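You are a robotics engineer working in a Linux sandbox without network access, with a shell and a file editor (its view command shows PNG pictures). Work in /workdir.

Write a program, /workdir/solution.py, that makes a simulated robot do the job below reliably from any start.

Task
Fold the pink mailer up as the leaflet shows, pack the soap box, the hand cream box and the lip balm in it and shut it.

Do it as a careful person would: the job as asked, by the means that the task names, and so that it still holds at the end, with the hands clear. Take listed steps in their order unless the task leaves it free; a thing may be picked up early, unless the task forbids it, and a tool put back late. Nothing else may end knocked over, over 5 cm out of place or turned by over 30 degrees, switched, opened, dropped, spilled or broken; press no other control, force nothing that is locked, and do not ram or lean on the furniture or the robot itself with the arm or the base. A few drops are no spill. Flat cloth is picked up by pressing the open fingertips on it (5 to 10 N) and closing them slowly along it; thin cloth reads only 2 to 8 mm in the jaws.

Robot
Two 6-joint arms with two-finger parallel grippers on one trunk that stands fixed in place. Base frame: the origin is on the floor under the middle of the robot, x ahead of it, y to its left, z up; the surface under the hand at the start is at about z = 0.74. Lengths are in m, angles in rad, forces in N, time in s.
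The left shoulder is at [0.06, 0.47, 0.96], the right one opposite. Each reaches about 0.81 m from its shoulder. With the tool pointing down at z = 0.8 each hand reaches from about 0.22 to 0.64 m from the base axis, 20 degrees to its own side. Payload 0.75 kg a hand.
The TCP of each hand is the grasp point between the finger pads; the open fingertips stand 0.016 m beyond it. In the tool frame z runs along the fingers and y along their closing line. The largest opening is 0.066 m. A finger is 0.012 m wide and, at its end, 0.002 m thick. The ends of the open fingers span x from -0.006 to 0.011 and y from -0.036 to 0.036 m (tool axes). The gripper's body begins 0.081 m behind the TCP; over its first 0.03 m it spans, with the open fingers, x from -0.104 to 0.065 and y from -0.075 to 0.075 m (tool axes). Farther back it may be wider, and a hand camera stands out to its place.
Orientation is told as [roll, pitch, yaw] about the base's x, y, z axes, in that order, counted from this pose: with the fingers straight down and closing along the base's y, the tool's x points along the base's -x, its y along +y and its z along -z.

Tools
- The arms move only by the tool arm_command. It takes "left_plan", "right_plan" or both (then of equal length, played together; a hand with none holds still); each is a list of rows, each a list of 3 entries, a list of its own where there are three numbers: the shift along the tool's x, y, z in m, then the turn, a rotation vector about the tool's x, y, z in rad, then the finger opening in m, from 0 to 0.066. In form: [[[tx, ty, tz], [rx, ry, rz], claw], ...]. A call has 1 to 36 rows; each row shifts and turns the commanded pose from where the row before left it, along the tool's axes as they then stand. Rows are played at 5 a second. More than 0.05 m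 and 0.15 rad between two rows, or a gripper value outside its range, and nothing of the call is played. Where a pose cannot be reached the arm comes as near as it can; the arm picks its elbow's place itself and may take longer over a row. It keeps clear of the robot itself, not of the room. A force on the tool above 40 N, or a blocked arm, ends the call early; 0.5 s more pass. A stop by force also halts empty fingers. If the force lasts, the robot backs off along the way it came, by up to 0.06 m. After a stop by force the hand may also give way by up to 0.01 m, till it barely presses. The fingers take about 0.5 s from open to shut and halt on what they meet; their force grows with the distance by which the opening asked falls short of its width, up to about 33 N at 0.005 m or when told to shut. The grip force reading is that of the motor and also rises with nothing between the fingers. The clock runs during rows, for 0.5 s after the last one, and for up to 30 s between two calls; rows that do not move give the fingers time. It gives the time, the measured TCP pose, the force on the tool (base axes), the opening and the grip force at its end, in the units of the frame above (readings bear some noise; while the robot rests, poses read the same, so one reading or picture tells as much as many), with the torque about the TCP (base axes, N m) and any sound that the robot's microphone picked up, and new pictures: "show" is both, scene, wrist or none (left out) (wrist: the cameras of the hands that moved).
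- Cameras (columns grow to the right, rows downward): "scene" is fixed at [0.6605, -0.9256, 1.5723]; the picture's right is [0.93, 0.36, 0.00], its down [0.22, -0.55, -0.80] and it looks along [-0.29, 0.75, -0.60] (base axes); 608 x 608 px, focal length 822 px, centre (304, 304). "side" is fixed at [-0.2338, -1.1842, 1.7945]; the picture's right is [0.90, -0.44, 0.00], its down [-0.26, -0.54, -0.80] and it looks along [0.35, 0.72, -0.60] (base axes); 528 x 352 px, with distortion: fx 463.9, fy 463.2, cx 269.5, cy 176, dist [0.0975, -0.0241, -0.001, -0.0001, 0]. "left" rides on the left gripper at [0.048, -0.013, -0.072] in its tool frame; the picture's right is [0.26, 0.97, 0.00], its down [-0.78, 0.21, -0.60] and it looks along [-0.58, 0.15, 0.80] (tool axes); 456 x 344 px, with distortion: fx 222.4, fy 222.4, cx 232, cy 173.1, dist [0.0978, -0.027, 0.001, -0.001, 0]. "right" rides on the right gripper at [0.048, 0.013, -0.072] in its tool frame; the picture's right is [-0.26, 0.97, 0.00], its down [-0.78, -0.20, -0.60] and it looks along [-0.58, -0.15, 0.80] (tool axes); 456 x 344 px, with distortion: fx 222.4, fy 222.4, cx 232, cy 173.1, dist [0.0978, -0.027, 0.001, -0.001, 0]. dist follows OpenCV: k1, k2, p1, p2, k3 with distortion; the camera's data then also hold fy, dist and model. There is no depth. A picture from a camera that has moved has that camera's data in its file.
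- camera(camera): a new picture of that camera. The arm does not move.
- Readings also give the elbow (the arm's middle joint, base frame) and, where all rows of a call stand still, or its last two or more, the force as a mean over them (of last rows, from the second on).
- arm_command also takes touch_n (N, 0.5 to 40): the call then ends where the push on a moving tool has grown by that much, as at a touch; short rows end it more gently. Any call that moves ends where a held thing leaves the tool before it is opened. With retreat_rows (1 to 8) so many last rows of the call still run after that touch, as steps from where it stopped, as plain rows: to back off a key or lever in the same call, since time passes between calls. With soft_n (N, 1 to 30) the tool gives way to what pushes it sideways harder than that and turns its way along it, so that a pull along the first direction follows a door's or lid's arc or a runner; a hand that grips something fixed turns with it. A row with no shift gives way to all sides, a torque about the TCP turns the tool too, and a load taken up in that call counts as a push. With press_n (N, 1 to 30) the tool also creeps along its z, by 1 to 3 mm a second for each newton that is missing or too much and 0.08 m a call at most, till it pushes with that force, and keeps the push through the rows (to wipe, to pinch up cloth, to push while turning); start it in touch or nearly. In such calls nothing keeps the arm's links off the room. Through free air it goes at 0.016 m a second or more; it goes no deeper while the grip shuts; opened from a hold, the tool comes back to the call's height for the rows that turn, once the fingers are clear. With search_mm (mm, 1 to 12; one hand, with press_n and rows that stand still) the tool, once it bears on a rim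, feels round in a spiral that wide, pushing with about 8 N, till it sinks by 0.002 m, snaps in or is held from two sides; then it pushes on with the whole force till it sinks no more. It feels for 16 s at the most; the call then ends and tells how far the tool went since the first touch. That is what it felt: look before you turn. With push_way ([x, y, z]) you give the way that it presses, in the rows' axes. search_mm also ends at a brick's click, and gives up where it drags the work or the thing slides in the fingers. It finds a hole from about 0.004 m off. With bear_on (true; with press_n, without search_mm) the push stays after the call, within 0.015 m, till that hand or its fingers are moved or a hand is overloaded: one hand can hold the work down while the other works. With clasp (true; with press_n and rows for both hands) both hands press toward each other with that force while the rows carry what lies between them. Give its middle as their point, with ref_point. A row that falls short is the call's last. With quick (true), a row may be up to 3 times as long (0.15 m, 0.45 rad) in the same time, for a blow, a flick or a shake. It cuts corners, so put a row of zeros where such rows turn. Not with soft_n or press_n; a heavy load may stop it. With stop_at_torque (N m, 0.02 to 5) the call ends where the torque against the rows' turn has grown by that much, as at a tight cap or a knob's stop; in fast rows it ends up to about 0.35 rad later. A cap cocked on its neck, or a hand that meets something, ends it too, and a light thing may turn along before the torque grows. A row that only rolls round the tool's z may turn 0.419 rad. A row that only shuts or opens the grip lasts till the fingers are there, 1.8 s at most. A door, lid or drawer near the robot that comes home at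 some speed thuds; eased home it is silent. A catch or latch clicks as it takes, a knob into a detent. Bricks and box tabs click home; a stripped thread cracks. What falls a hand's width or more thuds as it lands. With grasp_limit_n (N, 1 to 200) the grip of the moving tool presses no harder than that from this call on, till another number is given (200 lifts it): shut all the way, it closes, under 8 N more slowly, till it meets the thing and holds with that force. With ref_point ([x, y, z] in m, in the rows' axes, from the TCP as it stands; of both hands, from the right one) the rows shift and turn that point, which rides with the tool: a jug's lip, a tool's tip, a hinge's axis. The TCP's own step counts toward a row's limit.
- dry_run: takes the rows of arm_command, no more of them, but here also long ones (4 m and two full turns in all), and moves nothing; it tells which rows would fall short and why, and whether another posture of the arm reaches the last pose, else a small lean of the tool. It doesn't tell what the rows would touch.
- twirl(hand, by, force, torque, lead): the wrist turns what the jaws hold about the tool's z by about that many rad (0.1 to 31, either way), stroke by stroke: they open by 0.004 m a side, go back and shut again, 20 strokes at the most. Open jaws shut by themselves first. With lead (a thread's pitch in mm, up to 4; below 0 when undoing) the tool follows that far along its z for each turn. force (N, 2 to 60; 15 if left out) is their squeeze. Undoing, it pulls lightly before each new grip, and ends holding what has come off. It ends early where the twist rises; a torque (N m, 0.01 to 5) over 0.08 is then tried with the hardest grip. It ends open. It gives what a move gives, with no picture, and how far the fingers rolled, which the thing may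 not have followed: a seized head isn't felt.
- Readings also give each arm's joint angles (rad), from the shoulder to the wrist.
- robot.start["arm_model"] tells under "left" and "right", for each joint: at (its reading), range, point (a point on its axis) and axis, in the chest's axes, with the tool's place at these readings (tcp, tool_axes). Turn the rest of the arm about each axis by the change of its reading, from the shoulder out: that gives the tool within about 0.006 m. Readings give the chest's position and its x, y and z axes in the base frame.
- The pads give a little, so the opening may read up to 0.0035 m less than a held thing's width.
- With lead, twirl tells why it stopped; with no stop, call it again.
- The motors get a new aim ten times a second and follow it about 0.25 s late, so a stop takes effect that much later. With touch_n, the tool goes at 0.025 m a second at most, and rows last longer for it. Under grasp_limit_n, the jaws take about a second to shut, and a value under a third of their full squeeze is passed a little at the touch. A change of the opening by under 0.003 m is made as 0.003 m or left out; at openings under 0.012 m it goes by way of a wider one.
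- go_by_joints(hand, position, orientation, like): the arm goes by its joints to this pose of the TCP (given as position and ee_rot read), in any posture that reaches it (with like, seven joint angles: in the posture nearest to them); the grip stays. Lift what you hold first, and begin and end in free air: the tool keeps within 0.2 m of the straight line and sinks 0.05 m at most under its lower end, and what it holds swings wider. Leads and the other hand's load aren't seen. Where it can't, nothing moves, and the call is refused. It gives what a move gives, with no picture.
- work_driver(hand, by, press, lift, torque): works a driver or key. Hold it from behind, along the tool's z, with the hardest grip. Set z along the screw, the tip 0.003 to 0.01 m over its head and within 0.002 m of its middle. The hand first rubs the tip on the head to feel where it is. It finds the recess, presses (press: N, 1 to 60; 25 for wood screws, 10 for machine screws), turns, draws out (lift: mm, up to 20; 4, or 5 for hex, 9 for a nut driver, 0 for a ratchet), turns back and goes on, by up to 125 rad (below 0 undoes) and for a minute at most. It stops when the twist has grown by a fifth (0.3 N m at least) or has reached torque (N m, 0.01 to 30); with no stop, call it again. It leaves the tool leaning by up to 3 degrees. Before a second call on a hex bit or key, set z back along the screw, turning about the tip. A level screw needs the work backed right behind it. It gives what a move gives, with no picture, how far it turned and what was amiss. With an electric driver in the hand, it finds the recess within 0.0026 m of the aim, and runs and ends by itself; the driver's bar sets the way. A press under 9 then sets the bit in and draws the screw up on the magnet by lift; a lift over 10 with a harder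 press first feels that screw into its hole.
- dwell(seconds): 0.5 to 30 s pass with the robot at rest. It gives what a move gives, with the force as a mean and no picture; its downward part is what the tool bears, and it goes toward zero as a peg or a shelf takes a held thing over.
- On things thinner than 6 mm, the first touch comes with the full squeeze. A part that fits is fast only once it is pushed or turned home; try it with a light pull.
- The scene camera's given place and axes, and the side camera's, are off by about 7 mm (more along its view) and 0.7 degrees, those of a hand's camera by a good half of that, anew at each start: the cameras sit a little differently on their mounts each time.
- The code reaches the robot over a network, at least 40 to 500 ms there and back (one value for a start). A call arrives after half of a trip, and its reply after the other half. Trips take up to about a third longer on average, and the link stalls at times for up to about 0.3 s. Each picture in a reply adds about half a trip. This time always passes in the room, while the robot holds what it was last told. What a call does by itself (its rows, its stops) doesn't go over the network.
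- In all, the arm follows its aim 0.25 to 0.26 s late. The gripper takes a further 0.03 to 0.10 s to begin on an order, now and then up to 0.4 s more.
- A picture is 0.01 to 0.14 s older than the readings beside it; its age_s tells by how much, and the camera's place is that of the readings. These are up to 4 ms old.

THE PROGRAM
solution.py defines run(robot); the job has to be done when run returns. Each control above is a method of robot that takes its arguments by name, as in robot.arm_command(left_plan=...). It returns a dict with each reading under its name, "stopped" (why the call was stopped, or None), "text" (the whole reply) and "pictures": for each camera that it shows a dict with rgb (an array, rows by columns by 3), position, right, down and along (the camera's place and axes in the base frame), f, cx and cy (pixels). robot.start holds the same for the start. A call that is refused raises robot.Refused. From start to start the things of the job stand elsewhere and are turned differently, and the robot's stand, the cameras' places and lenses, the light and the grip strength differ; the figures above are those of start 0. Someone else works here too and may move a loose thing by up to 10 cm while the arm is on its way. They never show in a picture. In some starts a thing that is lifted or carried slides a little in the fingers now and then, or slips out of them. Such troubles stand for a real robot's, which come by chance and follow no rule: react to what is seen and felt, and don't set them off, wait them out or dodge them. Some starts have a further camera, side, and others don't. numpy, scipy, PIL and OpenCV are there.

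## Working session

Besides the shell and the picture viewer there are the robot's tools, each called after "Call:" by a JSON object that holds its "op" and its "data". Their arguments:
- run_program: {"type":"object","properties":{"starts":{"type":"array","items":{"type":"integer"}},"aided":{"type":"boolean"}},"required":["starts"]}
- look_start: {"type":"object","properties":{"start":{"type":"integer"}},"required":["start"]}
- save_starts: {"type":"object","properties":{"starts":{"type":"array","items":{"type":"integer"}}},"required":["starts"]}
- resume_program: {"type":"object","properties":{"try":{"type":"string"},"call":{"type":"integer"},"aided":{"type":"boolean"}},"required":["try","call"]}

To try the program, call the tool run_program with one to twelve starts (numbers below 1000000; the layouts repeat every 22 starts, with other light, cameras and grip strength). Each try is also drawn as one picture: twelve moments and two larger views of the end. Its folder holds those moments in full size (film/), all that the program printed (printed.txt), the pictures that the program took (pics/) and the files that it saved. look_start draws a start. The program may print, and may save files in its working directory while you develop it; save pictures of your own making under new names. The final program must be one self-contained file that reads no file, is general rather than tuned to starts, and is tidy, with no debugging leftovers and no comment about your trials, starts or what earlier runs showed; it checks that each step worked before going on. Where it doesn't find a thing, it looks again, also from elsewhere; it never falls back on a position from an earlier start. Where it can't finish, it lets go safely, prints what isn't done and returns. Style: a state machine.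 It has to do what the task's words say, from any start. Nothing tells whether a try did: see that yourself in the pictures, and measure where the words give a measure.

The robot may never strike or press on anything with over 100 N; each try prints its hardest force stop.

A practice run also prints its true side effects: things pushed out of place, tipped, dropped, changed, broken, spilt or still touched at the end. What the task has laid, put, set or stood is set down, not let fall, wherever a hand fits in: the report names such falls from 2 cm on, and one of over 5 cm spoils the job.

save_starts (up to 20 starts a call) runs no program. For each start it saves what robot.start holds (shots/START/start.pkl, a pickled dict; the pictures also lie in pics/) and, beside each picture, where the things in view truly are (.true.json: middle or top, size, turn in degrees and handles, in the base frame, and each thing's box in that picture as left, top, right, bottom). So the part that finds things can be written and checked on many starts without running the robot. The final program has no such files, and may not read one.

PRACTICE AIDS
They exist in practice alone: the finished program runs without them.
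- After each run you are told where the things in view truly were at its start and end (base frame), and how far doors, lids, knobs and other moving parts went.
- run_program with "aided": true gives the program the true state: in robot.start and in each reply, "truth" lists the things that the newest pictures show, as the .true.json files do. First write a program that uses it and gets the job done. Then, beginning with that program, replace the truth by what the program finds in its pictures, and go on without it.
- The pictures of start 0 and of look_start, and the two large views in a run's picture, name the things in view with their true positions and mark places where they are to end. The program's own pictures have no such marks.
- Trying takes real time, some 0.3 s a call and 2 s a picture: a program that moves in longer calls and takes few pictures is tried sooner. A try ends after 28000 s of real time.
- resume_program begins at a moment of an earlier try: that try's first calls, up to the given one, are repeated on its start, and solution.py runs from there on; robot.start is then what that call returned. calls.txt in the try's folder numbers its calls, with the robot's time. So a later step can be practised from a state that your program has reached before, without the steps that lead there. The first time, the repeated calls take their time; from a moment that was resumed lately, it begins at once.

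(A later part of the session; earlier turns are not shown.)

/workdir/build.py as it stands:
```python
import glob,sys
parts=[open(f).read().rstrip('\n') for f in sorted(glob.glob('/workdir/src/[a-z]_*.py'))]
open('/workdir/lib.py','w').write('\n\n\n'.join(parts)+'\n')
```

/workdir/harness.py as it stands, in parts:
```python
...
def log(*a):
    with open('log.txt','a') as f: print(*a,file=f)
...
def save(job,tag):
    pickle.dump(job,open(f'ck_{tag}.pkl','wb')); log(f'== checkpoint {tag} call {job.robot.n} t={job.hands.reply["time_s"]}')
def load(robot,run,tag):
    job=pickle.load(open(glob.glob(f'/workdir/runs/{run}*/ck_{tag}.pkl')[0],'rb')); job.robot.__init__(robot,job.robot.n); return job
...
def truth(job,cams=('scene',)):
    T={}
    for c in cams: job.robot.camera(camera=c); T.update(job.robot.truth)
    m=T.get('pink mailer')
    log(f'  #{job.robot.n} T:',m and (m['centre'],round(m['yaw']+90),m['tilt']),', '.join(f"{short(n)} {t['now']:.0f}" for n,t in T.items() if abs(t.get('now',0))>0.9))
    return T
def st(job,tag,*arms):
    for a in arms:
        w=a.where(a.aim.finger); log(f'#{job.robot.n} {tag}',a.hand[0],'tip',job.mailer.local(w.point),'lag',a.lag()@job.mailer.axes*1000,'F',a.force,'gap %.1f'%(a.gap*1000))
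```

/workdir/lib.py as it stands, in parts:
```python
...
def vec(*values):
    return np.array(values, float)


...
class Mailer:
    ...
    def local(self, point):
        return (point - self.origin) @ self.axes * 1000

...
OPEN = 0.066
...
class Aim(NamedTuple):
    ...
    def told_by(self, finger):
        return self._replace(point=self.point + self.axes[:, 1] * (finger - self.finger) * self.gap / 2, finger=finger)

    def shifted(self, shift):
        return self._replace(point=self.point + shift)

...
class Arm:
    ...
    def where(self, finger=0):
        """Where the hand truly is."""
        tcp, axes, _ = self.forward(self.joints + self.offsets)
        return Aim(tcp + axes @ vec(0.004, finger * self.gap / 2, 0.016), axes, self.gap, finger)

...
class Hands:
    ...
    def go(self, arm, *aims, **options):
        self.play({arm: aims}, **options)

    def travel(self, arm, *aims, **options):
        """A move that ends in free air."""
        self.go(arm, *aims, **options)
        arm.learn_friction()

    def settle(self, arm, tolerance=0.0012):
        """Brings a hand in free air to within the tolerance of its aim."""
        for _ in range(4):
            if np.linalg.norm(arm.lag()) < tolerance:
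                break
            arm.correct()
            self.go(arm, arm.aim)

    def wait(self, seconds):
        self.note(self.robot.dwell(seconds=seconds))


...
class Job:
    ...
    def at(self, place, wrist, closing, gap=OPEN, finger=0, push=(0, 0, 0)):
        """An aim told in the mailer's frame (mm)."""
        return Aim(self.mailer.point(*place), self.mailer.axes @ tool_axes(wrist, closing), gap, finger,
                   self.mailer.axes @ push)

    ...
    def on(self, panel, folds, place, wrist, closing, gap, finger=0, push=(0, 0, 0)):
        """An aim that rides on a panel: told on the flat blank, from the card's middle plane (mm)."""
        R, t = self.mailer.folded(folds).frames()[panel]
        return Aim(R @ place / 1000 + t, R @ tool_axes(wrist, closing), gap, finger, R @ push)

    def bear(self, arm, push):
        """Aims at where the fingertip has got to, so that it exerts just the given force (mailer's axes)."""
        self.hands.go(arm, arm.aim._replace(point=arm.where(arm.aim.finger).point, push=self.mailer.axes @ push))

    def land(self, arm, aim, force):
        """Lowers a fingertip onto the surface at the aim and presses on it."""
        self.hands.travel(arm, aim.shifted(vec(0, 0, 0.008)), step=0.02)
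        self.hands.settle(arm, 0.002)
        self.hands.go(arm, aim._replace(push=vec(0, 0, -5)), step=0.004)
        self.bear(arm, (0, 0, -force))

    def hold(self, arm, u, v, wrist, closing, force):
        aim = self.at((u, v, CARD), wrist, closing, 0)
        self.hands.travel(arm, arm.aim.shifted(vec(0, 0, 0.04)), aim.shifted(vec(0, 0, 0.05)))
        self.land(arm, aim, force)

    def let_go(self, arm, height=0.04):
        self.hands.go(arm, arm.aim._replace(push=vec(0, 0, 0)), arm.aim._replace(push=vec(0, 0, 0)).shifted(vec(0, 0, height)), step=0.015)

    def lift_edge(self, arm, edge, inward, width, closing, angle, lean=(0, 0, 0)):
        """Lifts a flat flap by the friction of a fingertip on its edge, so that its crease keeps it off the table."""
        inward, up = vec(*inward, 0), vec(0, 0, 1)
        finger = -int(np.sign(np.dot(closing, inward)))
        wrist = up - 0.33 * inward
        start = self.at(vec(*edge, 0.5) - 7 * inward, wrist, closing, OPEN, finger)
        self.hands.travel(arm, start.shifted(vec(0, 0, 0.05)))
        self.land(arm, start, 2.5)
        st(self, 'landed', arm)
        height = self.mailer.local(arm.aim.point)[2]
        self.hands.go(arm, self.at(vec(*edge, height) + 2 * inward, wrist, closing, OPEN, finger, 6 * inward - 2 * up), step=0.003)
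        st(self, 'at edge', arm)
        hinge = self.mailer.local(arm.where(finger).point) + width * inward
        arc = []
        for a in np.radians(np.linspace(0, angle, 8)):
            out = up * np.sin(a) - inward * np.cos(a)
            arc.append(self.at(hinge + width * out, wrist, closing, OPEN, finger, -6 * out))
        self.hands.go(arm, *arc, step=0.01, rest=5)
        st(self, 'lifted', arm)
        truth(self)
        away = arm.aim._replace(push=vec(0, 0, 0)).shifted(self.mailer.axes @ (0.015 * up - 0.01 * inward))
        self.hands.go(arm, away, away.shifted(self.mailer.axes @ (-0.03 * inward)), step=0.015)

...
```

```bash
cd /workdir && for r in 004 005 006 007; do echo "== $r"; cat runs/${r}_start9/solution.py | head -30 | cut -c1-220; head -40 runs/${r}_start9/log.txt | cut -c1-200; done 2>/dev/null | head -170
```

```text
== 004
import sys; sys.path.insert(0,'/workdir')
from dev import *
def run(robot):
    b=Bot(robot); C=V(0.342,0.004,0.74)
    b.go('right',C+V(0,-0.05,0.05),R0,0.0); b.go('right',C+V(0,-0.05,0.022)); b.touch('right',f=8); b.st('press','right')
    R=rx(-52)@R0; tip=V(0.0025,0.034,0.016)
    b.go('left',C+V(0,0.25,0.12),R,0.066,off=tip); b.go('left',C+V(0,0.25,0.015),off=tip); b.fine('left',C+V(0,0.25,0.012),tip)
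    b.touch('left',f=3); b.st('table','left',tip); b.look('left')
    for i in range(14):
        b.by('left',V(0,-0.003,0),hold=1); b.st('slide','left',tip)
        if b.force('left')[1]>7: break
    b.look('left')
    for i in range(8):
        b.by('left',V(0,0,0.004),hold=1); b.st('up','left',tip)
    b.look('left'); b.look('scene')
    b.save()
#6 press t=7.8 r pt [ 0.3445 -0.0484  0.7596] lag [-2.5  2.4 -5.6] F [-1.  -3.9 10.3] gap 0.0
#16 table t=19.4 l pt [0.3428 0.2541 0.741 ] lag [ 1.6  5.1 -4.5] F [-1.2  1.7  4. ] gap 0.0656
   T: M [0.343, 0.005, 0.741] -90.0 tilt 0
#18 slide t=20.6 l pt [0.343  0.2539 0.7409] lag [ 1.3  2.3 -4.4] F [-3.5  3.9  6.6] gap 0.0653
#19 slide t=21.6 l pt [0.3444 0.2532 0.7409] lag [-0.1 -0.  -4.4] F [-2.9  4.2  6.5] gap 0.0656
#20 slide t=22.7 l pt [0.3458 0.2518 0.741 ] lag [-1.5 -1.7 -4.5] F [-3.6  5.9  7.8] gap 0.0653
#21 slide t=23.7 l pt [0.3478 0.25   0.7408] lag [-3.4 -2.9 -4.3] F [-3.3  6.1  9. ] gap 0.0653
#22 slide t=24.8 l pt [0.3486 0.2483 0.7408] lag [-4.3 -4.1 -4.3] F [-2.8  8.3  9.2] gap 0.0651
   T: M [0.343, 0.005, 0.741] -90.0 tilt 0
#24 up t=26.0 l pt [0.3482 0.2473 0.7408] lag [-3.8 -3.1 -0.4] F [-0.4  1.2 -0.8] gap 0.0659
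#25 up t=27.0 l pt [0.3431 0.2421 0.7414] lag [1.2 2.1 3. ] F [-0.6  0.6 -1.2] gap 0.0659
#26 up t=28.1 l pt [0.3446 0.2416 0.7463] lag [-0.2  2.6  2.1] F [ 0.7  0.  -0.8] gap 0.0659
#27 up t=29.1 l pt [0.3454 0.2415 0.7507] lag [-1.   2.7  1.7] F [ 1.3  0.1 -2.2] gap 0.0659
#28 up t=30.1 l pt [0.3453 0.2414 0.7549] lag [-0.9  2.8  1.5] F [ 1.1 -0.2 -2.2] gap 0.0659
#29 up t=31.2 l pt [0.3453 0.2418 0.7592] lag [-0.9  2.4  1.2] F [ 1.1 -0.4 -1.7] gap 0.0659
#30 up t=32.2 l pt [0.3454 0.2416 0.7633] lag [-1.   2.6  1.1] F [ 0.  -1.  -2.4] gap 0.0659
#31 up t=33.3 l pt [0.3458 0.2416 0.7675] lag [-1.5  2.6  0.9] F [ 1.2 -0.2 -1.8] gap 0.0659
   T: M [0.343, 0.005, 0.741] -90.0 tilt 0
   T: M [0.343, 0.005, 0.741] -90.0 tilt 0
== 005
import sys; sys.path.insert(0,'/workdir')
from dev import *
def run(robot):
    b=Bot.resume(robot,'004_start9',24); C=V(0.342,0.004,0.74)
    tip=V(0.0025,0.034,0.016)
    b.by('left',V(0,0,-0.001))
    for i in range(14):
        b.by('left',V(0,-0.003,0),hold=1); b.st('slide','left',tip)
        if b.force('left')[1]>12: break
    b.look('left')
    for i in range(8):
        b.by('left',V(0,0,0.004),hold=1); b.st('up','left',tip)
    b.look('left'); b.look('scene')
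    b.save()
#26 slide t=27.9 l pt [0.3442 0.2392 0.7413] lag [ 0.1  2.  -1.8] F [-1.3  0.3  0.6] gap 0.0659
#27 slide t=28.9 l pt [0.3447 0.2368 0.7417] lag [-0.4  1.4 -2.2] F [-1.7  0.6  0.5] gap 0.0659
#28 slide t=29.9 l pt [0.3448 0.2357 0.7414] lag [-0.4 -0.5 -2. ] F [-1.2  2.7  0.7] gap 0.0659
#29 slide t=31.0 l pt [0.3465 0.2354 0.741 ] lag [-2.2 -3.2 -1.6] F [-1.2  3.6  0.7] gap 0.0659
#30 slide t=32.0 l pt [0.3483 0.2353 0.741 ] lag [-3.9 -6.1 -1.6] F [-0.9  6.6  2. ] gap 0.0659
#31 slide t=33.0 l pt [0.3498 0.235  0.7409] lag [-5.4 -8.8 -1.4] F [-1.2  7.7  3. ] gap 0.0659
#32 slide t=34.1 l pt [0.3509 0.2325 0.7408] lag [-6.6 -9.4 -1.4] F [-2.8  9.5  2.7] gap 0.0659
#33 slide t=35.1 l pt [0.3518 0.2305 0.7411] lag [ -7.5 -10.3  -1.6] F [-1.6 10.5  3.5] gap 0.0659
#34 slide t=36.2 l pt [0.3524 0.2282 0.7409] lag [ -8.  -11.   -1.4] F [-1.5 10.4  3.5] gap 0.0659
#35 slide t=37.2 l pt [0.3525 0.2249 0.741 ] lag [ -8.2 -10.7  -1.5] F [-0.8  9.1  3.1] gap 0.0659
#36 slide t=38.2 l pt [0.3534 0.2212 0.7408] lag [ -9.1 -10.   -1.4] F [-1.1  8.4  5.3] gap 0.0659
#37 slide t=39.3 l pt [0.3535 0.219  0.7408] lag [ -9.2 -10.8  -1.4] F [-1.5  9.9  5.1] gap 0.0659
#38 slide t=40.3 l pt [0.3538 0.2159 0.7409] lag [ -9.5 -10.7  -1.5] F [-0.6  8.7  4.8] gap 0.0659
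#39 slide t=41.4 l pt [0.3523 0.2119 0.741 ] lag [-8.  -9.7 -1.6] F [-0.8  8.   3.3] gap 0.0659
   T: M [0.346, -0.018, 0.741] -90.0 tilt 0
#41 up t=42.6 l pt [0.3511 0.2117 0.7407] lag [-6.8 -9.5  2.8] F [0.1 6.6 2.2] gap 0.0659
#42 up t=43.6 l pt [0.3497 0.2119 0.7418] lag [-5.3 -9.7  5.7] F [ 1.1  7.1 -1.3] gap 0.0659
#43 up t=44.7 l pt [0.3429 0.2019 0.747 ] lag [1.5 0.3 4.5] F [-0.4  0.2 -1.8] gap 0.0659
#44 up t=45.7 l pt [0.3443 0.2014 0.7515] lag [0.  0.8 4. ] F [ 0.2 -0.6 -2.4] gap 0.0659
#45 up t=46.7 l pt [0.3449 0.2009 0.7561] lag [-0.6  1.3  3.3] F [ 0.7 -1.1 -2. ] gap 0.0659
#46 up t=47.8 l pt [0.3451 0.2004 0.7601] lag [-0.8  1.8  3.3] F [ 0.4 -0.3 -1.3] gap 0.0659
#47 up t=48.8 l pt [0.3446 0.2009 0.7657] lag [-0.3  1.3  1.7] F [ 1.3 -0.8 -2.8] gap 0.0659
#48 up t=49.8 l pt [0.3442 0.2007 0.7683] lag [0.1 1.4 3.1] F [ 1.1 -0.5 -2.1] gap 0.0659
   T: M [0.346, -0.019, 0.741] -90.0 tilt 0, left inner wall 1, left wall top 1
   T: M [0.346, -0.019, 0.741] -90.0 tilt 0, left inner wall 1, left wall top 1
== 006
import sys; sys.path.insert(0,'/workdir')
from dev import *
def run(robot):
    b=Bot.resume(robot,'005_start9',48); C=V(0.346,-0.019,0.74)
    tip=V(0.0025,0.034,0.016)
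    b.go('left',C+V(0,0.24,0.02),off=tip); b.go('left',C+V(0,0.24,0.006),off=tip)
    b.touch('left',f=1.5); b.st('table','left',tip); b.by('left',V(0,0,0.002))
    for i in range(10):
        b.by('left',V(0,-0.003,0),hold=1); b.st('slide','left',tip)
        if b.force('left')[1]>6: break
    b.look('left')
    for i in range(8):
        b.by('left',V(0,0,0.004),hold=1); b.st('up','left',tip)
    b.look('left'); b.look('scene')
    b.save()
#52 table t=53.6 l pt [0.3438 0.2176 0.7441] lag [ 2.2  3.4 -2.1] F [-1.1  1.1  1.9] gap 0.0659
#54 slide t=55.5 l pt [0.3443 0.2174 0.7443] lag [ 1.7  0.6 -0.3] F [-1.3  1.3  0.4] gap 0.0659
#55 slide t=56.5 l pt [0.3447 0.2137 0.7451] lag [ 1.3  1.3 -1.1] F [-1.2  1.1  1.3] gap 0.0659
#56 slide t=57.5 l pt [0.3449 0.211  0.7455] lag [ 1.1  1.  -1.5] F [-0.5  0.9  0.4] gap 0.0659
#57 slide t=58.6 l pt [0.3461 0.2078 0.7461] lag [-0.1  1.2 -2.1] F [-2.3 -0.3  1.4] gap 0.0659
#58 slide t=59.6 l pt [0.3461 0.2047 0.7466] lag [-0.1  1.3 -2.6] F [-0.8  0.8  1. ] gap 0.0659
#59 slide t=60.6 l pt [0.3467 0.202  0.746 ] lag [-0.7  1.  -2. ] F [-2.2  1.8  1.6] gap 0.0659
#60 slide t=61.7 l pt [0.3465 0.1992 0.7467] lag [-0.5  0.8 -2.7] F [-0.5  0.6  1. ] gap 0.0659
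#61 slide t=62.7 l pt [0.3466 0.1961 0.7463] lag [-0.6  0.9 -2.3] F [-0.8  1.3  1.1] gap 0.0659
#62 slide t=63.8 l pt [0.3462 0.1935 0.7457] lag [-0.2  0.5 -1.7] F [-1.8  0.5  0.8] gap 0.0659
#63 slide t=64.8 l pt [0.3464 0.1904 0.7459] lag [-0.4  0.6 -1.9] F [-0.6  1.   0.3] gap 0.0659
   T: M [0.346, -0.019, 0.741] -90.0 tilt 0, left inner wall 1, left wall top 1
#65 up t=66.0 l pt [0.3452 0.1906 0.7455] lag [0.8 0.4 2.5] F [-0.2  1.1 -0.3] gap 0.0659
#66 up t=67.1 l pt [0.3447 0.1906 0.747 ] lag [1.3 0.4 5. ] F [ 0.8 -0.6 -1.9] gap 0.0659
#67 up t=68.1 l pt [0.3458 0.1903 0.7512] lag [0.2 0.7 4.8] F [ 1.2 -0.4 -2.4] gap 0.0659
#68 up t=69.2 l pt [0.3469 0.1895 0.756 ] lag [-0.9  1.5  4. ] F [ 2.1  0.4 -2.5] gap 0.0659
#69 up t=70.2 l pt [0.3467 0.1896 0.7591] lag [-0.7  1.4  4.9] F [ 1.4 -0.2 -1.6] gap 0.0659
#70 up t=71.2 l pt [0.3472 0.1895 0.7641] lag [-1.2  1.5  3.9] F [ 1.2 -1.  -1.8] gap 0.0659
#71 up t=72.3 l pt [0.3474 0.1891 0.7681] lag [-1.4  1.9  3.9] F [ 1.2 -1.  -2.6] gap 0.0659
#72 up t=73.3 l pt [0.3468 0.1893 0.7724] lag [-0.8  1.7  3.6] F [ 0.9 -0.4 -2.7] gap 0.0659
   T: M [0.346, -0.019, 0.741] -90.0 tilt 0, left inner wall 1, left wall top 1
   T: M [0.346, -0.019, 0.741] -90.0 tilt 0, left inner wall 1, left wall top 1
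== 007
import sys; sys.path.insert(0,'/workdir')
from dev import *
def run(robot):
    b=Bot.resume(robot,'005_start9',48); C=V(0.346,-0.019,0.74)
    tip=V(0.0025,0.034,0.016)
    b.go('left',C+V(0,0.246,0.02),off=tip); b.go('left',C+V(0,0.246,0.004),off=tip)
    b.touch('left',f=3.5); b.st('table','left',tip); b.by('left',V(0,0,0.001))
    for i in range(12):
        b.by('left',V(0,-0.003,0),hold=1); b.st('slide','left',tip)
        if b.force('left')[1]>9: break
    b.look('left')
    for i in range(5):
        b.by('left',V(0,0,0.006),hold=1); b.st('up','left',tip)
    b.look('left'); b.look('scene')
    b.save()
#54 table t=55.7 l pt [0.3445 0.2237 0.7406] lag [ 1.5  3.3 -4.6] F [-3.5  4.5  7.7] gap 0.0653
#56 slide t=57.5 l pt [0.3447 0.2235 0.7406] lag [ 1.3  0.5 -3.6] F [-3.4  3.7  5.3] gap 0.0656
#57 slide t=58.6 l pt [0.3463 0.2224 0.7406] lag [-0.3 -1.4 -3.6] F [-2.9  6.5  7.5] gap 0.0653
#58 slide t=59.6 l pt [0.3477 0.2207 0.7408] lag [-1.7 -2.7 -3.8] F [-3.2  6.7  8.8] gap 0.0653
#59 slide t=60.7 l pt [0.3495 0.2191 0.7406] lag [-3.5 -4.1 -3.6] F [-2.7  7.1  8.7] gap 0.0653
#60 slide t=61.7 l pt [0.3511 0.2164 0.7406] lag [-5.1 -4.4 -3.6] F [-2.5  6.1  8.1] gap 0.0653
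#61 slide t=62.7 l pt [0.352  0.2148 0.7406] lag [-6.  -5.8 -3.6] F [-2.   7.2  8. ] gap 0.0653
#62 slide t=63.8 l pt [0.3533 0.2116 0.7404] lag [-7.3 -5.6 -3.4] F [-2.4  8.6  8.4] gap 0.0656
#63 slide t=64.8 l pt [0.3535 0.2116 0.7403] lag [-7.5 -8.6 -3.3] F [-3.7 10.8 12. ] gap 0.0653
   T: M [0.346, -0.019, 0.741] -90.0 tilt 0, left inner wall 1
#65 up t=66.0 l pt [0.3534 0.2114 0.7406] lag [-7.4 -8.4  2.4] F [0.9 7.1 3.6] gap 0.0659
#66 up t=67.1 l pt [0.3526 0.2116 0.7426] lag [-6.6 -8.6  6.4] F [ 1.5  5.5 -2.1] gap 0.0659
#67 up t=68.1 l pt [0.3523 0.2112 0.7477] lag [-6.3 -8.2  7.3] F [ 1.4  6.4 -2.4] gap 0.0659
#68 up t=69.1 l pt [0.3459 0.2013 0.7561] lag [0.1 1.7 4.9] F [ 1.9  0.4 -2.4] gap 0.0659
#69 up t=70.2 l pt [0.3464 0.2009 0.7621] lag [-0.4  2.1  4.9] F [ 1.3 -0.4 -1.6] gap 0.0659
   T: M [0.346, -0.019, 0.741] -90.0 tilt 0, left inner wall 1, left wall top 1
   T: M [0.346, -0.019, 0.741] -90.0 tilt 0, left inner wall 1, left wall top 1
```

```bash
cd /workdir && ls runs/020_start9/pics | head -12; python3 - <<'EOF'
import cv2,glob,numpy as np
F=sorted(glob.glob('runs/020_start9/pics/*_left.png'))[:4]
print(F)
ims=[cv2.resize(cv2.imread(f)[95:195,250:350],None,fx=4,fy=4,interpolation=cv2.INTER_CUBIC) for f in F]
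cv2.imwrite('v/a.png',np.clip(np.hstack(ims)*1.4,0,255))
EOF
```

```text
045_left.json
045_left.png
047_left.json
047_left.png
050_left.json
050_left.png
052_left.json
052_left.png
054_left.json
054_left.png
056_left.json
056_left.png
['runs/020_start9/pics/045_left.png', 'runs/020_start9/pics/047_left.png', 'runs/020_start9/pics/050_left.png', 'runs/020_start9/pics/052_left.png'][ WARN:0@0.057] global loadsave.cpp:1063 imwrite_ Unsupported depth image for selected encoder is fallbacked to CV_8U.
```

View /workdir/v/a.png

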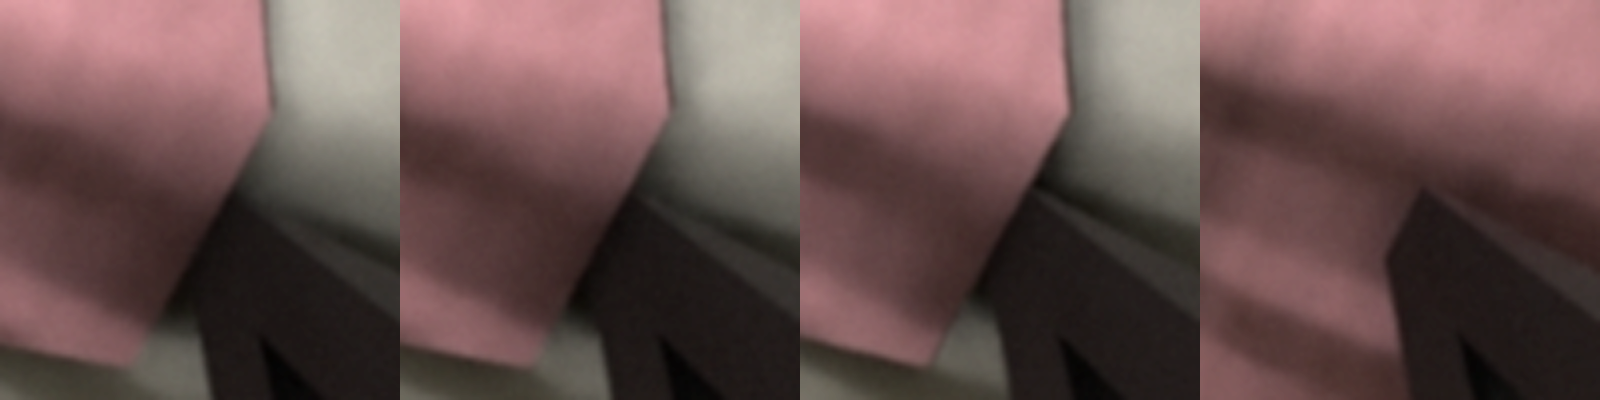

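```bash
cd /workdir && for r in 008 009 010; do echo "== $r"; cat runs/${r}_start9/solution.py | tail -n +3 | head -30 | cut -c1-220; head -32 runs/${r}_start9/log.txt | cut -c1-200; done 2>/dev/null | head -150
```

```text
== 008
def run(robot):
    b=Bot.resume(robot,'005_start9',48); C=V(0.346,-0.019,0.74)
    tip=V(0.0025,0.034,0.016)
    b.by('right',V(0,0,-0.006))
    for tilt in (30,):
        R=rx(-tilt)@R0
        b.go('left',C+V(0,0.24,0.03),R,off=tip); b.go('left',C+V(0,0.24,0.004),off=tip)
        b.touch('left',f=3.5); b.st('table','left',tip); b.by('left',V(0,0,0.002))
        for i in range(12):
            b.by('left',V(0.001,-0.003,0),hold=1); b.st('slide','left',tip)
            if b.force('left')[1]>10: break
        b.look('left')
        p,R,g=b.cmd['left']
        b.play({'left':[(p+V(0,0,0.008),R,g),(p+V(0,-0.001,0.018),R,g),(p+V(0,-0.004,0.028),R,g)]}); b.st('up','left',tip)
        b.look('left')
        b.by('left',V(0,-0.01,0.005)); b.st('in','left',tip); b.look('left')
        b.by('left',V(0,-0.01,0.005)); b.st('in','left',tip); b.look('left'); b.look('scene')
    b.save()
#55 table t=57.1 l pt [0.346  0.2195 0.7399] lag [ 0.   1.5 -3.9] F [-3.7  3.4  6.3] gap 0.0659
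#57 slide t=59.0 l pt [0.3466 0.2173 0.7402] lag [ 0.4  0.7 -2.2] F [-1.8  2.   0.3] gap 0.0659
#58 slide t=60.0 l pt [0.3479 0.2152 0.7402] lag [ 0.1 -0.2 -2.2] F [-1.   1.1  0.8] gap 0.0659
#59 slide t=61.0 l pt [0.3492 0.2132 0.7396] lag [-0.2 -1.2 -1.6] F [-2.5  3.   2. ] gap 0.0659
#60 slide t=62.1 l pt [0.3496 0.213  0.7396] lag [ 0.4 -4.  -1.6] F [-4.3  5.8  6.7] gap 0.0659
#61 slide t=63.1 l pt [0.3499 0.2126 0.7399] lag [ 1.1 -6.6 -1.9] F [-7.6 12.1 12.9] gap 0.0659
   T: M [0.346, -0.018, 0.741] -90.0 tilt 0
#63 up t=64.6 l pt [0.3496 0.2115 0.757 ] lag [ 1.4 -9.5  9. ] F [-0.6  4.2 -2.2] gap 0.0659
   T: M [0.346, -0.018, 0.741] -90.0 tilt 0, left inner wall 3, left wall top 4, left outer wall 5
#65 in t=65.6 l pt [0.352  0.2088 0.7599] lag [ -1.  -16.8  11.1] F [-1.2  9.9 -0.1] gap 0.0659
   T: M [0.347, -0.019, 0.741] -90.0 tilt 0, left inner wall 10, left wall top 10
#67 in t=66.6 l pt [0.3561 0.2029 0.7653] lag [ -5.1 -20.9  10.7] F [-1.2 12.4  2.1] gap 0.0659
   T: M [0.348, -0.023, 0.741] -91.0 tilt 0, left inner wall 13, left wall top 12
   T: M [0.348, -0.023, 0.741] -91.0 tilt 0, left inner wall 13, left wall top 12
== 009
def run(robot):
    b=Bot.resume(robot,'008_start9',63); C=V(0.346,-0.019,0.74)
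    tip=V(0.0025,0.034,0.016)
    H=C+V(0.004,0.098,0)
    def arc(a,r): return H+r*V(0,np.cos(rad(a)),np.sin(rad(a)))
    b.go('left',arc(25,0.122),off=tip); b.st('25','left',tip); b.look('left')
    b.go('left',arc(40,0.115),rx(-45)@R0,off=tip); b.st('40','left',tip); b.look('left')
    b.go('left',arc(40,0.16),off=tip); b.go('left',arc(5,0.16),off=tip);  b.st('rel','left',tip); b.look('left')
    b.go('left',arc(5,0.15),rx(-70)@R0,0.0,off=tip); b.look('scene')
    b.save()
#64 25 t=65.4 l pt [0.3497 0.2011 0.7826] lag [  0.3 -11.5   9. ] F [-1.3  5.9 -0.1] gap 0.0659
   T: M [0.346, -0.018, 0.741] -90.0 tilt 0, left inner wall 15, left wall top 17, left outer wall 5
#66 40 t=67.1 l pt [0.3498 0.1673 0.8113] lag [ 0.2 -0.2  2.6] F [0.5 0.1 0.3] gap 0.0659
   T: M [0.346, -0.018, 0.741] -90.0 tilt 0, left inner wall 31, left wall top 35, left outer wall 8
#69 rel t=69.8 l pt [0.3514 0.2313 0.7592] lag [-1.4  7.1 -5.2] F [0.6 0.6 1. ] gap 0.0659
   T: M [0.346, -0.018, 0.741] -90.0 tilt 0, left inner wall 10, left wall top 12
   T: M [0.346, -0.018, 0.741] -90.0 tilt 0, left inner wall 10, left wall top 12
== 010
def run(robot):
    b=Bot.resume(robot,'009_start9',71); C=V(0.346,-0.019,0.74)
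    tip=V(0.0025,0.0,0.016)
    H=C+V(0.004,0.098,0)
    def arc(a,r): return H+r*V(0,np.cos(rad(a)),np.sin(rad(a)))
    b.go('left',arc(5,0.15),rx(-55)@R0,off=tip);b.go('left',arc(3,0.11),off=tip)
    for A in (60,90,120):
        b.play({'left':[(arc(a,r)-rx(-55)@R0@tip,rx(-55)@R0,0) for a,r in [(a,np.interp(a,[5,30,60,120],[0.105,0.085,0.06,0.05])) for a in np.linspace(10,A,8)]]})
        b.st('at%d'%A,'left',tip); b.look('scene')
        b.go('left',arc(15,0.09),off=tip); b.go('left',arc(5,0.14),off=tip); b.look('scene')
        b.robot.dwell(seconds=10); b.n+=1; b.look('left')
    b.save()
#74 at60 t=76.0 l pt [0.3557 0.117  0.7972] lag [-5.7 -8.  -5.3] F [-6.5 12.8 14.7] gap 0.0
   T: M [0.349, -0.021, 0.741] -91.0 tilt 0, left wall top 18, left inner wall 13, left outer wall 57
   T: M [0.335, 0.037, 0.741] -93.0 tilt 0, left wall top 36, left inner wall 16, left outer wall 14
   T: M [0.335, 0.038, 0.741] -93.0 tilt 0, left wall top 37, left inner wall 16, left outer wall 14
#81 at90 t=92.0 l pt [0.3509 0.0807 0.7979] lag [-0.9 -1.7 -2.9] F [-1.1  2.5  1.1] gap 0.0
   T: M [0.354, -0.002, 0.741] -91.0 tilt 0, left wall top -1, left outer wall 108, left inner wall 13
   T: M [0.354, -0.002, 0.741] -91.0 tilt 0, left wall top -1, left inner wall 13, left outer wall 52
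   T: M [0.354, -0.001, 0.741] -91.0 tilt 0, left wall top -1, left inner wall 13, left outer wall 52
#88 at120 t=108.1 l pt [0.3515 0.0589 0.7851] lag [-1.5 -4.9 -1.8] F [-2.3  4.8  0.9] gap 0.0
   T: M [0.354, -0.001, 0.741] -91.0 tilt 0, left wall top -18, left outer wall 133, left inner wall -2
   T: M [0.354, -0.001, 0.741] -91.0 tilt 0, left wall top -2, left inner wall 6, left outer wall 65
   T: M [0.354, -0.001, 0.741] -91.0 tilt 0, left wall top -2, left inner wall 6, left outer wall 65
```

```bash
cd /workdir && cat > solution.py <<'EOF'
import sys; sys.path.insert(0,'/workdir')
from lib import *
from harness import *
def run(robot):
    j=load(robot,'018','held'); H=j.hands; L,R=j.left,j.right
    j.bear(R,(0,0,-24))
    inward=vec(0,-1,0); up=vec(0,0,1); cl=(0,1,0)
    def ang(): j.robot.camera(camera='left'); return j.robot.truth['pink mailer left lid wing']['now']
    for tilt,f in ((.45,4),(.45,11),(.15,7),(.15,11),(-.15,7),(.7,7)):
        wrist=up-tilt*inward
        A=lambda v,w,p=(0,0,0): j.at((184,v,w),wrist,cl,OPEN,1,p)
        if tilt<0: A=lambda v,w,p=(0,0,0): j.at((184,v,w),wrist,cl,0,1,p)
        H.travel(L,A(147,30)); j.land(L,A(147,.5),2.5)
        h=j.mailer.local(L.aim.point)[2]
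        H.go(L,A(141,h,(0,0,-3)),A(139,h,(0,-f,-3)),step=.003,rest=1); p=j.mailer.local(L.where(1).point); a0=ang()
        out=[]
        for k in range(1,16):
            a=np.radians(max(0,3*k-6)); q=j.mailer.local(L.where(1).point)
            H.go(L,A(p[1]-53*(1-np.cos(a)),h+3*k,(0,-f,0)))
            q=j.mailer.local(L.where(1).point); t=ang(); out.append('%.0f/%.0f/%.1f(%.0f,%.0f,%.0f)'%(q[0]-p[0],q[2]-p[2],53*np.sin(np.radians(t)),*L.force))
            if k>4 and t<1: break
        log(tilt,f,'h %.1f'%h,'edge',p,' '.join(out))
        H.go(L,L.where(1).shifted(vec(0,.012,.012)),A(160,60)); a2=ang()
        if a2>2: H.travel(L,A(132,70)); j.land(L,A(132,3),5); H.wait(2); j.let_go(L,.03)
        log('free',a2,'pressed',ang(),j.robot.truth['pink mailer']['centre'])
EOF
```

```text
(no output)
```

Call:
{"op": "resume_program", "data": {"try": "018_start9", "call": 26, "aided": true}}

```text
start 9: the program crashed; ended at 170 s after 176 calls; force stops 0; side effects: giveaway lid is still touched; picture: runs/021_start9/film.png
truly, at the start (base frame, m): pink mailer middle [0.342, 0.004, 0.741], turned -90.0 degrees; soap box middle [0.456, -0.199, 0.748], turned -177.0 degrees; pink mailer inside top [0.346, 0.005, 0.743], turned -90.0 degrees; hand cream box middle [0.344, -0.295, 0.748], turned 63.0 degrees; lip balm middle [0.6, 0.242, 0.748], turned 17.0 degrees; caddy handle middle [0.375, -0.405, 0.812], turned -180.0 degrees; pink mailer left outer wall middle [0.342, 0.134, 0.741], turned to -0.0 degrees (shut 90.0, open 0.0); pink mailer left wall top middle [0.341, 0.169, 0.741], turned to 0.0 degrees (shut 90.0, open 0.0); pink mailer left front ear middle [0.255, 0.124, 0.741], turned to -0.0 degrees (shut 90.0, open 0.0);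 pink mailer left inner wall middle [0.341, 0.204, 0.741], turned to 0.0 degrees (shut 90.0, open 0.0); pink mailer left back ear middle [0.428, 0.125, 0.741], turned to 0.0 degrees (shut 90.0, open 0.0); pink mailer right inner wall middle [0.344, -0.195, 0.741], turned to 0.0 degrees (shut 90.0, open 0.0); pink mailer right wall top middle [0.343, -0.16, 0.741], turned to 0.0 degrees (shut 90.0, open 0.0); pink mailer front wall middle [0.255, 0.004, 0.741], turned to 0.0 degrees (shut 90.0, open 0.0); pink mailer right back ear middle [0.43, -0.115, 0.741], turned to 0.0 degrees (shut 90.0, open 0.0); pink mailer back wall middle [0.431, 0.005, 0.741], turned to -0.0 degrees (shut 90.0, open 0.0)
truly, at the end (base frame, m): pink mailer middle [0.343, 0.004, 0.742], turned -90.0 degrees; soap box middle [0.456, -0.199, 0.748], turned -177.0 degrees; pink mailer inside top [0.347, 0.004, 0.743], turned -90.0 degrees; hand cream box middle [0.344, -0.295, 0.748], turned 63.0 degrees; lip balm middle [0.6, 0.242, 0.748], turned 17.0 degrees; pink mailer left lid wing middle [0.517, 0.108, 0.759], turned to 47.9 degrees (shut 90.0, open 0.0); pink mailer right lid wing middle [0.518, -0.105, 0.742], turned to 0.2 degrees (shut 90.0, open 0.0); pink mailer lid middle [0.517, 0.005, 0.741], turned to 0.0 degrees (shut 90.0, open 0.0); pink mailer back wall middle [0.431, 0.005, 0.742], turned to -0.0 degrees (shut 90.0, open 0.0); pink mailer right back ear middle [0.43, -0.115, 0.742], turned to 0.1 degrees (shut 90.0, open 0.0); pink mailer left back ear middle [0.429, 0.125, 0.742], turned to 0.1 degrees (shut 90.0, open 0.0); pink mailer tuck flap middle [0.6, 0.006, 0.742], turned to 0.0 degrees (shut 90.0, open 0.0); pink mailer right outer wall middle [0.343, -0.126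, 0.742], turned to 0.0 degrees (shut 90.0, open 0.0); pink mailer right wall top middle [0.343, -0.161, 0.742], turned to -0.0 degrees (shut 90.0, open 0.0); pink mailer left outer wall middle [0.342, 0.134, 0.742], turned to 0.0 degrees (shut 90.0, open 0.0); pink mailer left wall top middle [0.342, 0.169, 0.742], turned to -0.0 degrees (shut 90.0, open 0.0)
truly, parts that move: pink mailer left outer wall turns from 90 (shut) to 0 (open) degrees: -0 at the start, -0 to -0 on the way, 0 at the end; pink mailer left wall top turns from 90 (shut) to 0 (open) degrees: 0 at the start, 0 to 0 on the way, -0 at the end; pink mailer left front ear turns from 90 (shut) to 0 (open) degrees: -0 at the start, -0 to -0 on the way, -0 at the end; pink mailer left inner wall turns from 90 (shut) to 0 (open) degrees: 0 at the start, 0 to 0 on the way, 0 at the end; pink mailer left back ear turns from 90 (shut) to 0 (open) degrees: 0 at the start, 0 to 0.1 on the way, 0.1 at the end; pink mailer right inner wall turns from 90 (shut) to 0 (open) degrees: 0 at the start, 0 to 0 on the way, -0 at the end; pink mailer right wall top turns from 90 (shut) to 0 (open) degrees: 0 at the start, 0 to 0 on the way, -0 at the end; pink mailer front wall turns from 90 (shut) to 0 (open) degrees: 0 at the start, 0 to 0 on the way, 0 at the end
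Traceback (most recent call last):
  File "solution.py", line 13, in run
    H.travel(L,A(147,30)); j.land(L,A(147,.5),2.5)
    ~~~~~~~~^^^^^^^^^^^^^
  File "/workdir/lib.py", line 543, in travel
    self.go(arm, *aims, **options)
    ~~~~~~~^^^^^^^^^^^^^^^^^^^^^^^
  File "/workdir/lib.py", line 539, in go
    self.play({arm: aims}, **options)
    ~~~~~~~~~^^^^^^^^^^^^^^^^^^^^^^^^
  File "/workdir/lib.py", line 536, in play
    raise Blocked(self.reply['stopped'])
lib.Blocked: stopped in row 3 (left hand): the held thing left the tool; the commanded pose is now the measured one
```

```bash
cd /workdir && cat $(ls -dt runs/*/ | head -1)/log.txt
```

```text
0.45 4 h 2.7 edge [183.8 138.    2.1] 0/2/1.6(-1,6,-0) -0/2/2.3(1,4,-2) -0/5/4.7(2,4,-2) -0/7/0.4(0,4,-2) -9/14/0.4(1,-0,-2)
free 0.4 pressed 0.4 [0.342, 0.004, 0.742]
0.45 11 h 2.1 edge [180.5 137.2   1.8] 0/2/2.2(-1,14,0) 0/2/2.6(-0,13,-2) 0/3/3.1(1,12,-2) 1/5/5.5(1,10,-1) 1/8/7.8(-1,9,-2) 2/13/12.7(1,10,-1) 2/17/17.0(0,10,-1) 2/22/21.6(-1,11,2) 1/25/25.0(-2,10,1) 1/32/32.8(-1,9,3) 1/40/40.2(0,7,4) 1/44/42.7(2,6,4) 0/48/45.8(3,3,3) -18/48/24.0(0,-1,-1) -20/50/24.0(-1,0,-1)
free 26.9 pressed 10.3 [0.343, 0.005, 0.742]
0.15 7 h 1.4 edge [182.  135.6   1.8] 0/3/13.6(-4,9,1) 1/9/20.0(-4,9,0) 1/11/20.3(-2,7,1) 0/11/21.1(0,6,0) 1/15/24.6(2,4,0) -3/17/31.3(1,3,0) -4/18/34.4(2,2,-2) -6/20/36.1(2,0,-2) -7/24/39.6(1,2,-2) -8/26/40.2(1,1,-2) -8/30/42.8(0,2,-2) -9/31/43.8(0,1,-3) -9/32/43.8(1,0,-3) -9/38/46.5(-2,3,-1) -8/45/48.0(-3,3,-2)
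free 31.0 pressed 30.5 [0.343, 0.005, 0.742]
0.15 11 h 1.4 edge [170.4 109.9   2.5] 1/5/51.8(-5,9,2) 1/5/51.9(3,1,-0) 0/6/52.2(-3,6,-4) -1/8/52.1(-0,3,-3) -1/9/52.1(3,2,-3) -1/9/52.2(6,-0,-5) -1/12/52.3(6,-1,-4) -2/15/52.4(1,3,-4) -2/17/53.0(1,4,-3) -2/19/53.0(3,2,-4) -3/29/51.9(-0,4,-1) -3/34/51.4(-2,5,-1) -3/38/50.8(-3,4,0) -4/43/50.3(-4,5,1) -4/48/50.0(-4,5,0)
free 60.8 pressed 60.8 [0.343, 0.005, 0.742]
  #202 STOP stopped in row 3 (left hand): the held thing left the tool; the commanded pose is now the measured one
```

```bash
cd /workdir
python3 - <<'EOF'
p='src/f_job.py'; s=open(p).read()
a=s.index("    def lift_edge("); 
s=s[:a]+'''    def lift_edge(self, arm, edge, inward, width, closing, angle, lean=(0, 0, 0), force=11):
        """Lifts a flat flap by the friction of a fingertip on its edge, so that its crease keeps it off the table."""
        inward, up = vec(*inward, 0), vec(0, 0, 1)
        finger = -int(np.sign(np.dot(closing, inward)))
        wrist = up - 0.33 * inward + lean
        start = self.at(vec(*edge, 0.5) - 8 * inward, wrist, closing, OPEN, finger)
        self.hands.travel(arm, start.shifted(vec(0, 0, 0.05)))
        self.land(arm, start, 2.5)
        st(self, 'landed', arm)
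        height = self.mailer.local(arm.aim.point)[2]
        self.hands.go(arm, *[self.at(vec(*edge, height) + depth * inward, wrist, closing, OPEN, finger, push * inward - 3 * up)
                             for depth, push in ((0, 0), (2, force / 2), (2, force))], step=0.003, rest=1)
        st(self, 'at edge', arm)
        hinge = self.mailer.local(arm.where(finger).point) + width * inward
        self.hands.go(arm, *[self.at(hinge + width * (up * np.sin(a) - inward * np.cos(a)) + 5 * up, wrist, closing, OPEN, finger,
                                     force * inward * np.cos(a / 1.3)) for a in np.radians(np.linspace(0, angle, 8))], step=0.005)
        st(self, 'lifted', arm)
        truth(self, (arm.hand,))
        away = arm.where(finger).shifted(self.mailer.axes @ (0.01 * up - 0.012 * inward))
        self.hands.go(arm, away, away.shifted(self.mailer.axes @ (-0.03 * inward)), step=0.015)

    def raise_back(self):
        L, R = self.left, self.right
        self.hold(R, 150, -50, (-0.35, -0.45, 1), (1, -0.8, 0), 24)
        st(self, 'hold', R)
        self.lift_edge(L, (184, 140.5), (0, -1), 53, (0, 1, 0), 50)
        truth(self)
        self.let_go(R)
        self.hold(R, 0, -200, (0, -0.38, 1), (0, 1, 0), 20)
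        save(self, 'wing')

    def fold_back(self):
        L = self.left

        def wing(back, lid, fold, gap, push=0):
            aim = self.on('left wing', {'back': back, 'lid': lid, 'left wing': fold}, (180, 99, -1.5), (0, 1, 0), (0, 0, -1), gap, 1)
            return aim._replace(push=vec(0, 0, -push))

        under = wing(0, 0, 58, OPEN)
        low = under.shifted(self.mailer.axes @ vec(0, 0.055, -0.006))
        self.hands.travel(L, low.shifted(vec(0, 0, 0.04)), low)
        self.hands.settle(L, 0.002)
        st(self, 'low', L)
        self.hands.go(L, low.shifted(self.mailer.axes @ vec(0, -0.03, 0)), under, step=0.01)
        st(self, 'under', L)
        self.hands.go(L, *[wing(0, 0, 58, gap) for gap in (0.05, 0.035, 0.02, 0.008, 0)], rest=2)
        st(self, 'pinched', L)
        truth(self)
        for states in (((15, 0, 50, 0), (30, 0, 42, 0), (45, 0, 30, 1)), ((60, 0, 22, 3), (75, -5, 15, 5), (90, -15, 10, 6)),
                       ((105, -25, 5, 6), (120, -35, 0, 6)), ((130, -40, 0, 6), (140, -45, 0, 6))):
            self.hands.go(L, *[wing(back, lid, fold, 0, push) for back, lid, fold, push in states], step=0.01)
            st(self, f'{states[-1]}', L, self.right)
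            truth(self)
        self.hands.wait(10)
        self.hands.go(L, *[wing(back, lid, 0, 0) for back, lid in ((125, -37), (110, -30), (95, -24), (85, -20))], step=0.01)
        self.hands.go(L, wing(85, -20, 0, 0.03).told_by(0).shifted(L.aim.axes[:, 1] * 0.015), rest=2)
        self.hands.go(L, L.aim.shifted(-0.07 * L.aim.axes[:, 2]))
        truth(self)
'''
open(p,'w').write(s)
EOF
python3 build.py; cat > solution.py <<'EOF'
import sys; sys.path.insert(0,'/workdir')
from lib import *
from harness import *
def run(robot):
    j=load(robot,'013','survey')
    for a in (j.left,j.right): a.load=np.zeros(6)
    j.raise_back(); j.fold_back()
EOF
```

```text
(no output)
```

Call:
{"op": "resume_program", "data": {"try": "013_start9", "call": 22, "aided": true}}

```text
start 9: the program ran to its end; ended at 100 s after 36 calls; force stops 0; side effects: giveaway right inner is still touched; picture: runs/022_start9/film.png
truly, at the start (base frame, m): pink mailer middle [0.342, 0.004, 0.741], turned -90.0 degrees; soap box middle [0.456, -0.199, 0.748], turned -177.0 degrees; pink mailer inside top [0.346, 0.005, 0.743], turned -90.0 degrees; hand cream box middle [0.344, -0.295, 0.748], turned 63.0 degrees; lip balm middle [0.6, 0.242, 0.748], turned 17.0 degrees; caddy handle middle [0.375, -0.405, 0.812], turned -180.0 degrees; pink mailer left outer wall middle [0.342, 0.134, 0.741], turned to -0.0 degrees (shut 90.0, open 0.0); pink mailer left wall top middle [0.341, 0.169, 0.741], turned to 0.0 degrees (shut 90.0, open 0.0); pink mailer left front ear middle [0.255, 0.124, 0.741], turned to -0.0 degrees (shut 90.0, open 0.0); pink mailer left inner wall middle [0.341, 0.204, 0.741], turned to 0.0 degrees (shut 90.0, open 0.0); pink mailer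 left back ear middle [0.428, 0.125, 0.741], turned to 0.0 degrees (shut 90.0, open 0.0); pink mailer right inner wall middle [0.344, -0.195, 0.741], turned to 0.0 degrees (shut 90.0, open 0.0); pink mailer right wall top middle [0.343, -0.16, 0.741], turned to 0.0 degrees (shut 90.0, open 0.0); pink mailer front wall middle [0.255, 0.004, 0.741], turned to 0.0 degrees (shut 90.0, open 0.0); pink mailer right back ear middle [0.43, -0.115, 0.741], turned to 0.0 degrees (shut 90.0, open 0.0); pink mailer back wall middle [0.431, 0.005, 0.741], turned to -0.0 degrees (shut 90.0, open 0.0)
truly, at the end (base frame, m): pink mailer middle [0.318, 0.004, 0.742], turned -83.0 degrees; soap box middle [0.456, -0.199, 0.748], turned -177.0 degrees; pink mailer inside top [0.322, 0.005, 0.743], turned -83.0 degrees; hand cream box middle [0.344, -0.295, 0.748], turned 63.0 degrees; lip balm middle [0.6, 0.242, 0.748], turned 17.0 degrees; pink mailer right inner wall middle [0.342, -0.193, 0.741], turned to 0.2 degrees (shut 90.0, open 0.0); pink mailer right wall top middle [0.338, -0.159, 0.741], turned to -0.2 degrees (shut 90.0, open 0.0); pink mailer left lid wing middle [0.437, 0.13, 0.831], turned to 5.3 degrees (shut 90.0, open 0.0); pink mailer right outer wall middle [0.333, -0.125, 0.742], turned to -0.0 degrees (shut 90.0, open 0.0); pink mailer right back ear middle [0.408, -0.105, 0.764], turned to 1.0 degrees (shut 90.0, open 0.0); pink mailer left back ear middle [0.379, 0.133, 0.764], turned to 0.0 degrees (shut 90.0, open 0.0); pink mailer right front ear middle [0.246, -0.125, 0.742], turned to 1.3 degrees (shut 90.0, open 0.0); pink mailer lid middle [0.452, 0.021, 0.83], turned to 0.9 degrees (shut 90.0, open 0.0); pink mailer left wall top middle [0.298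, 0.168, 0.742], turned to -0.0 degrees (shut 90.0, open 0.0); pink mailer left inner wall middle [0.294, 0.202, 0.742], turned to -0.0 degrees (shut 90.0, open 0.0); pink mailer right lid wing middle [0.465, -0.089, 0.83], turned to 1.3 degrees (shut 90.0, open 0.0)
truly, parts that move: pink mailer left outer wall turns from 90 (shut) to 0 (open) degrees: -0 at the start, -0.1 to 1.6 on the way, 0.3 at the end; pink mailer left wall top turns from 90 (shut) to 0 (open) degrees: 0 at the start, 0 to 0 on the way, -0 at the end; pink mailer left front ear turns from 90 (shut) to 0 (open) degrees: -0 at the start, -0 to -0 on the way, -0 at the end; pink mailer left inner wall turns from 90 (shut) to 0 (open) degrees: 0 at the start, 0 to 0 on the way, -0 at the end; pink mailer left back ear turns from 90 (shut) to 0 (open) degrees: 0 at the start, 0 to 0 on the way, 0 at the end; pink mailer right inner wall turns from 90 (shut) to 0 (open) degrees: 0 at the start, 0 to 2.9 on the way, 0.2 at the end; pink mailer right wall top turns from 90 (shut) to 0 (open) degrees: 0 at the start, -0.2 to 2 on the way, -0.2 at the end; pink mailer front wall turns from 90 (shut) to 0 (open) degrees: 0 at the start, 0 to 0 on the way, 0 at the end
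```

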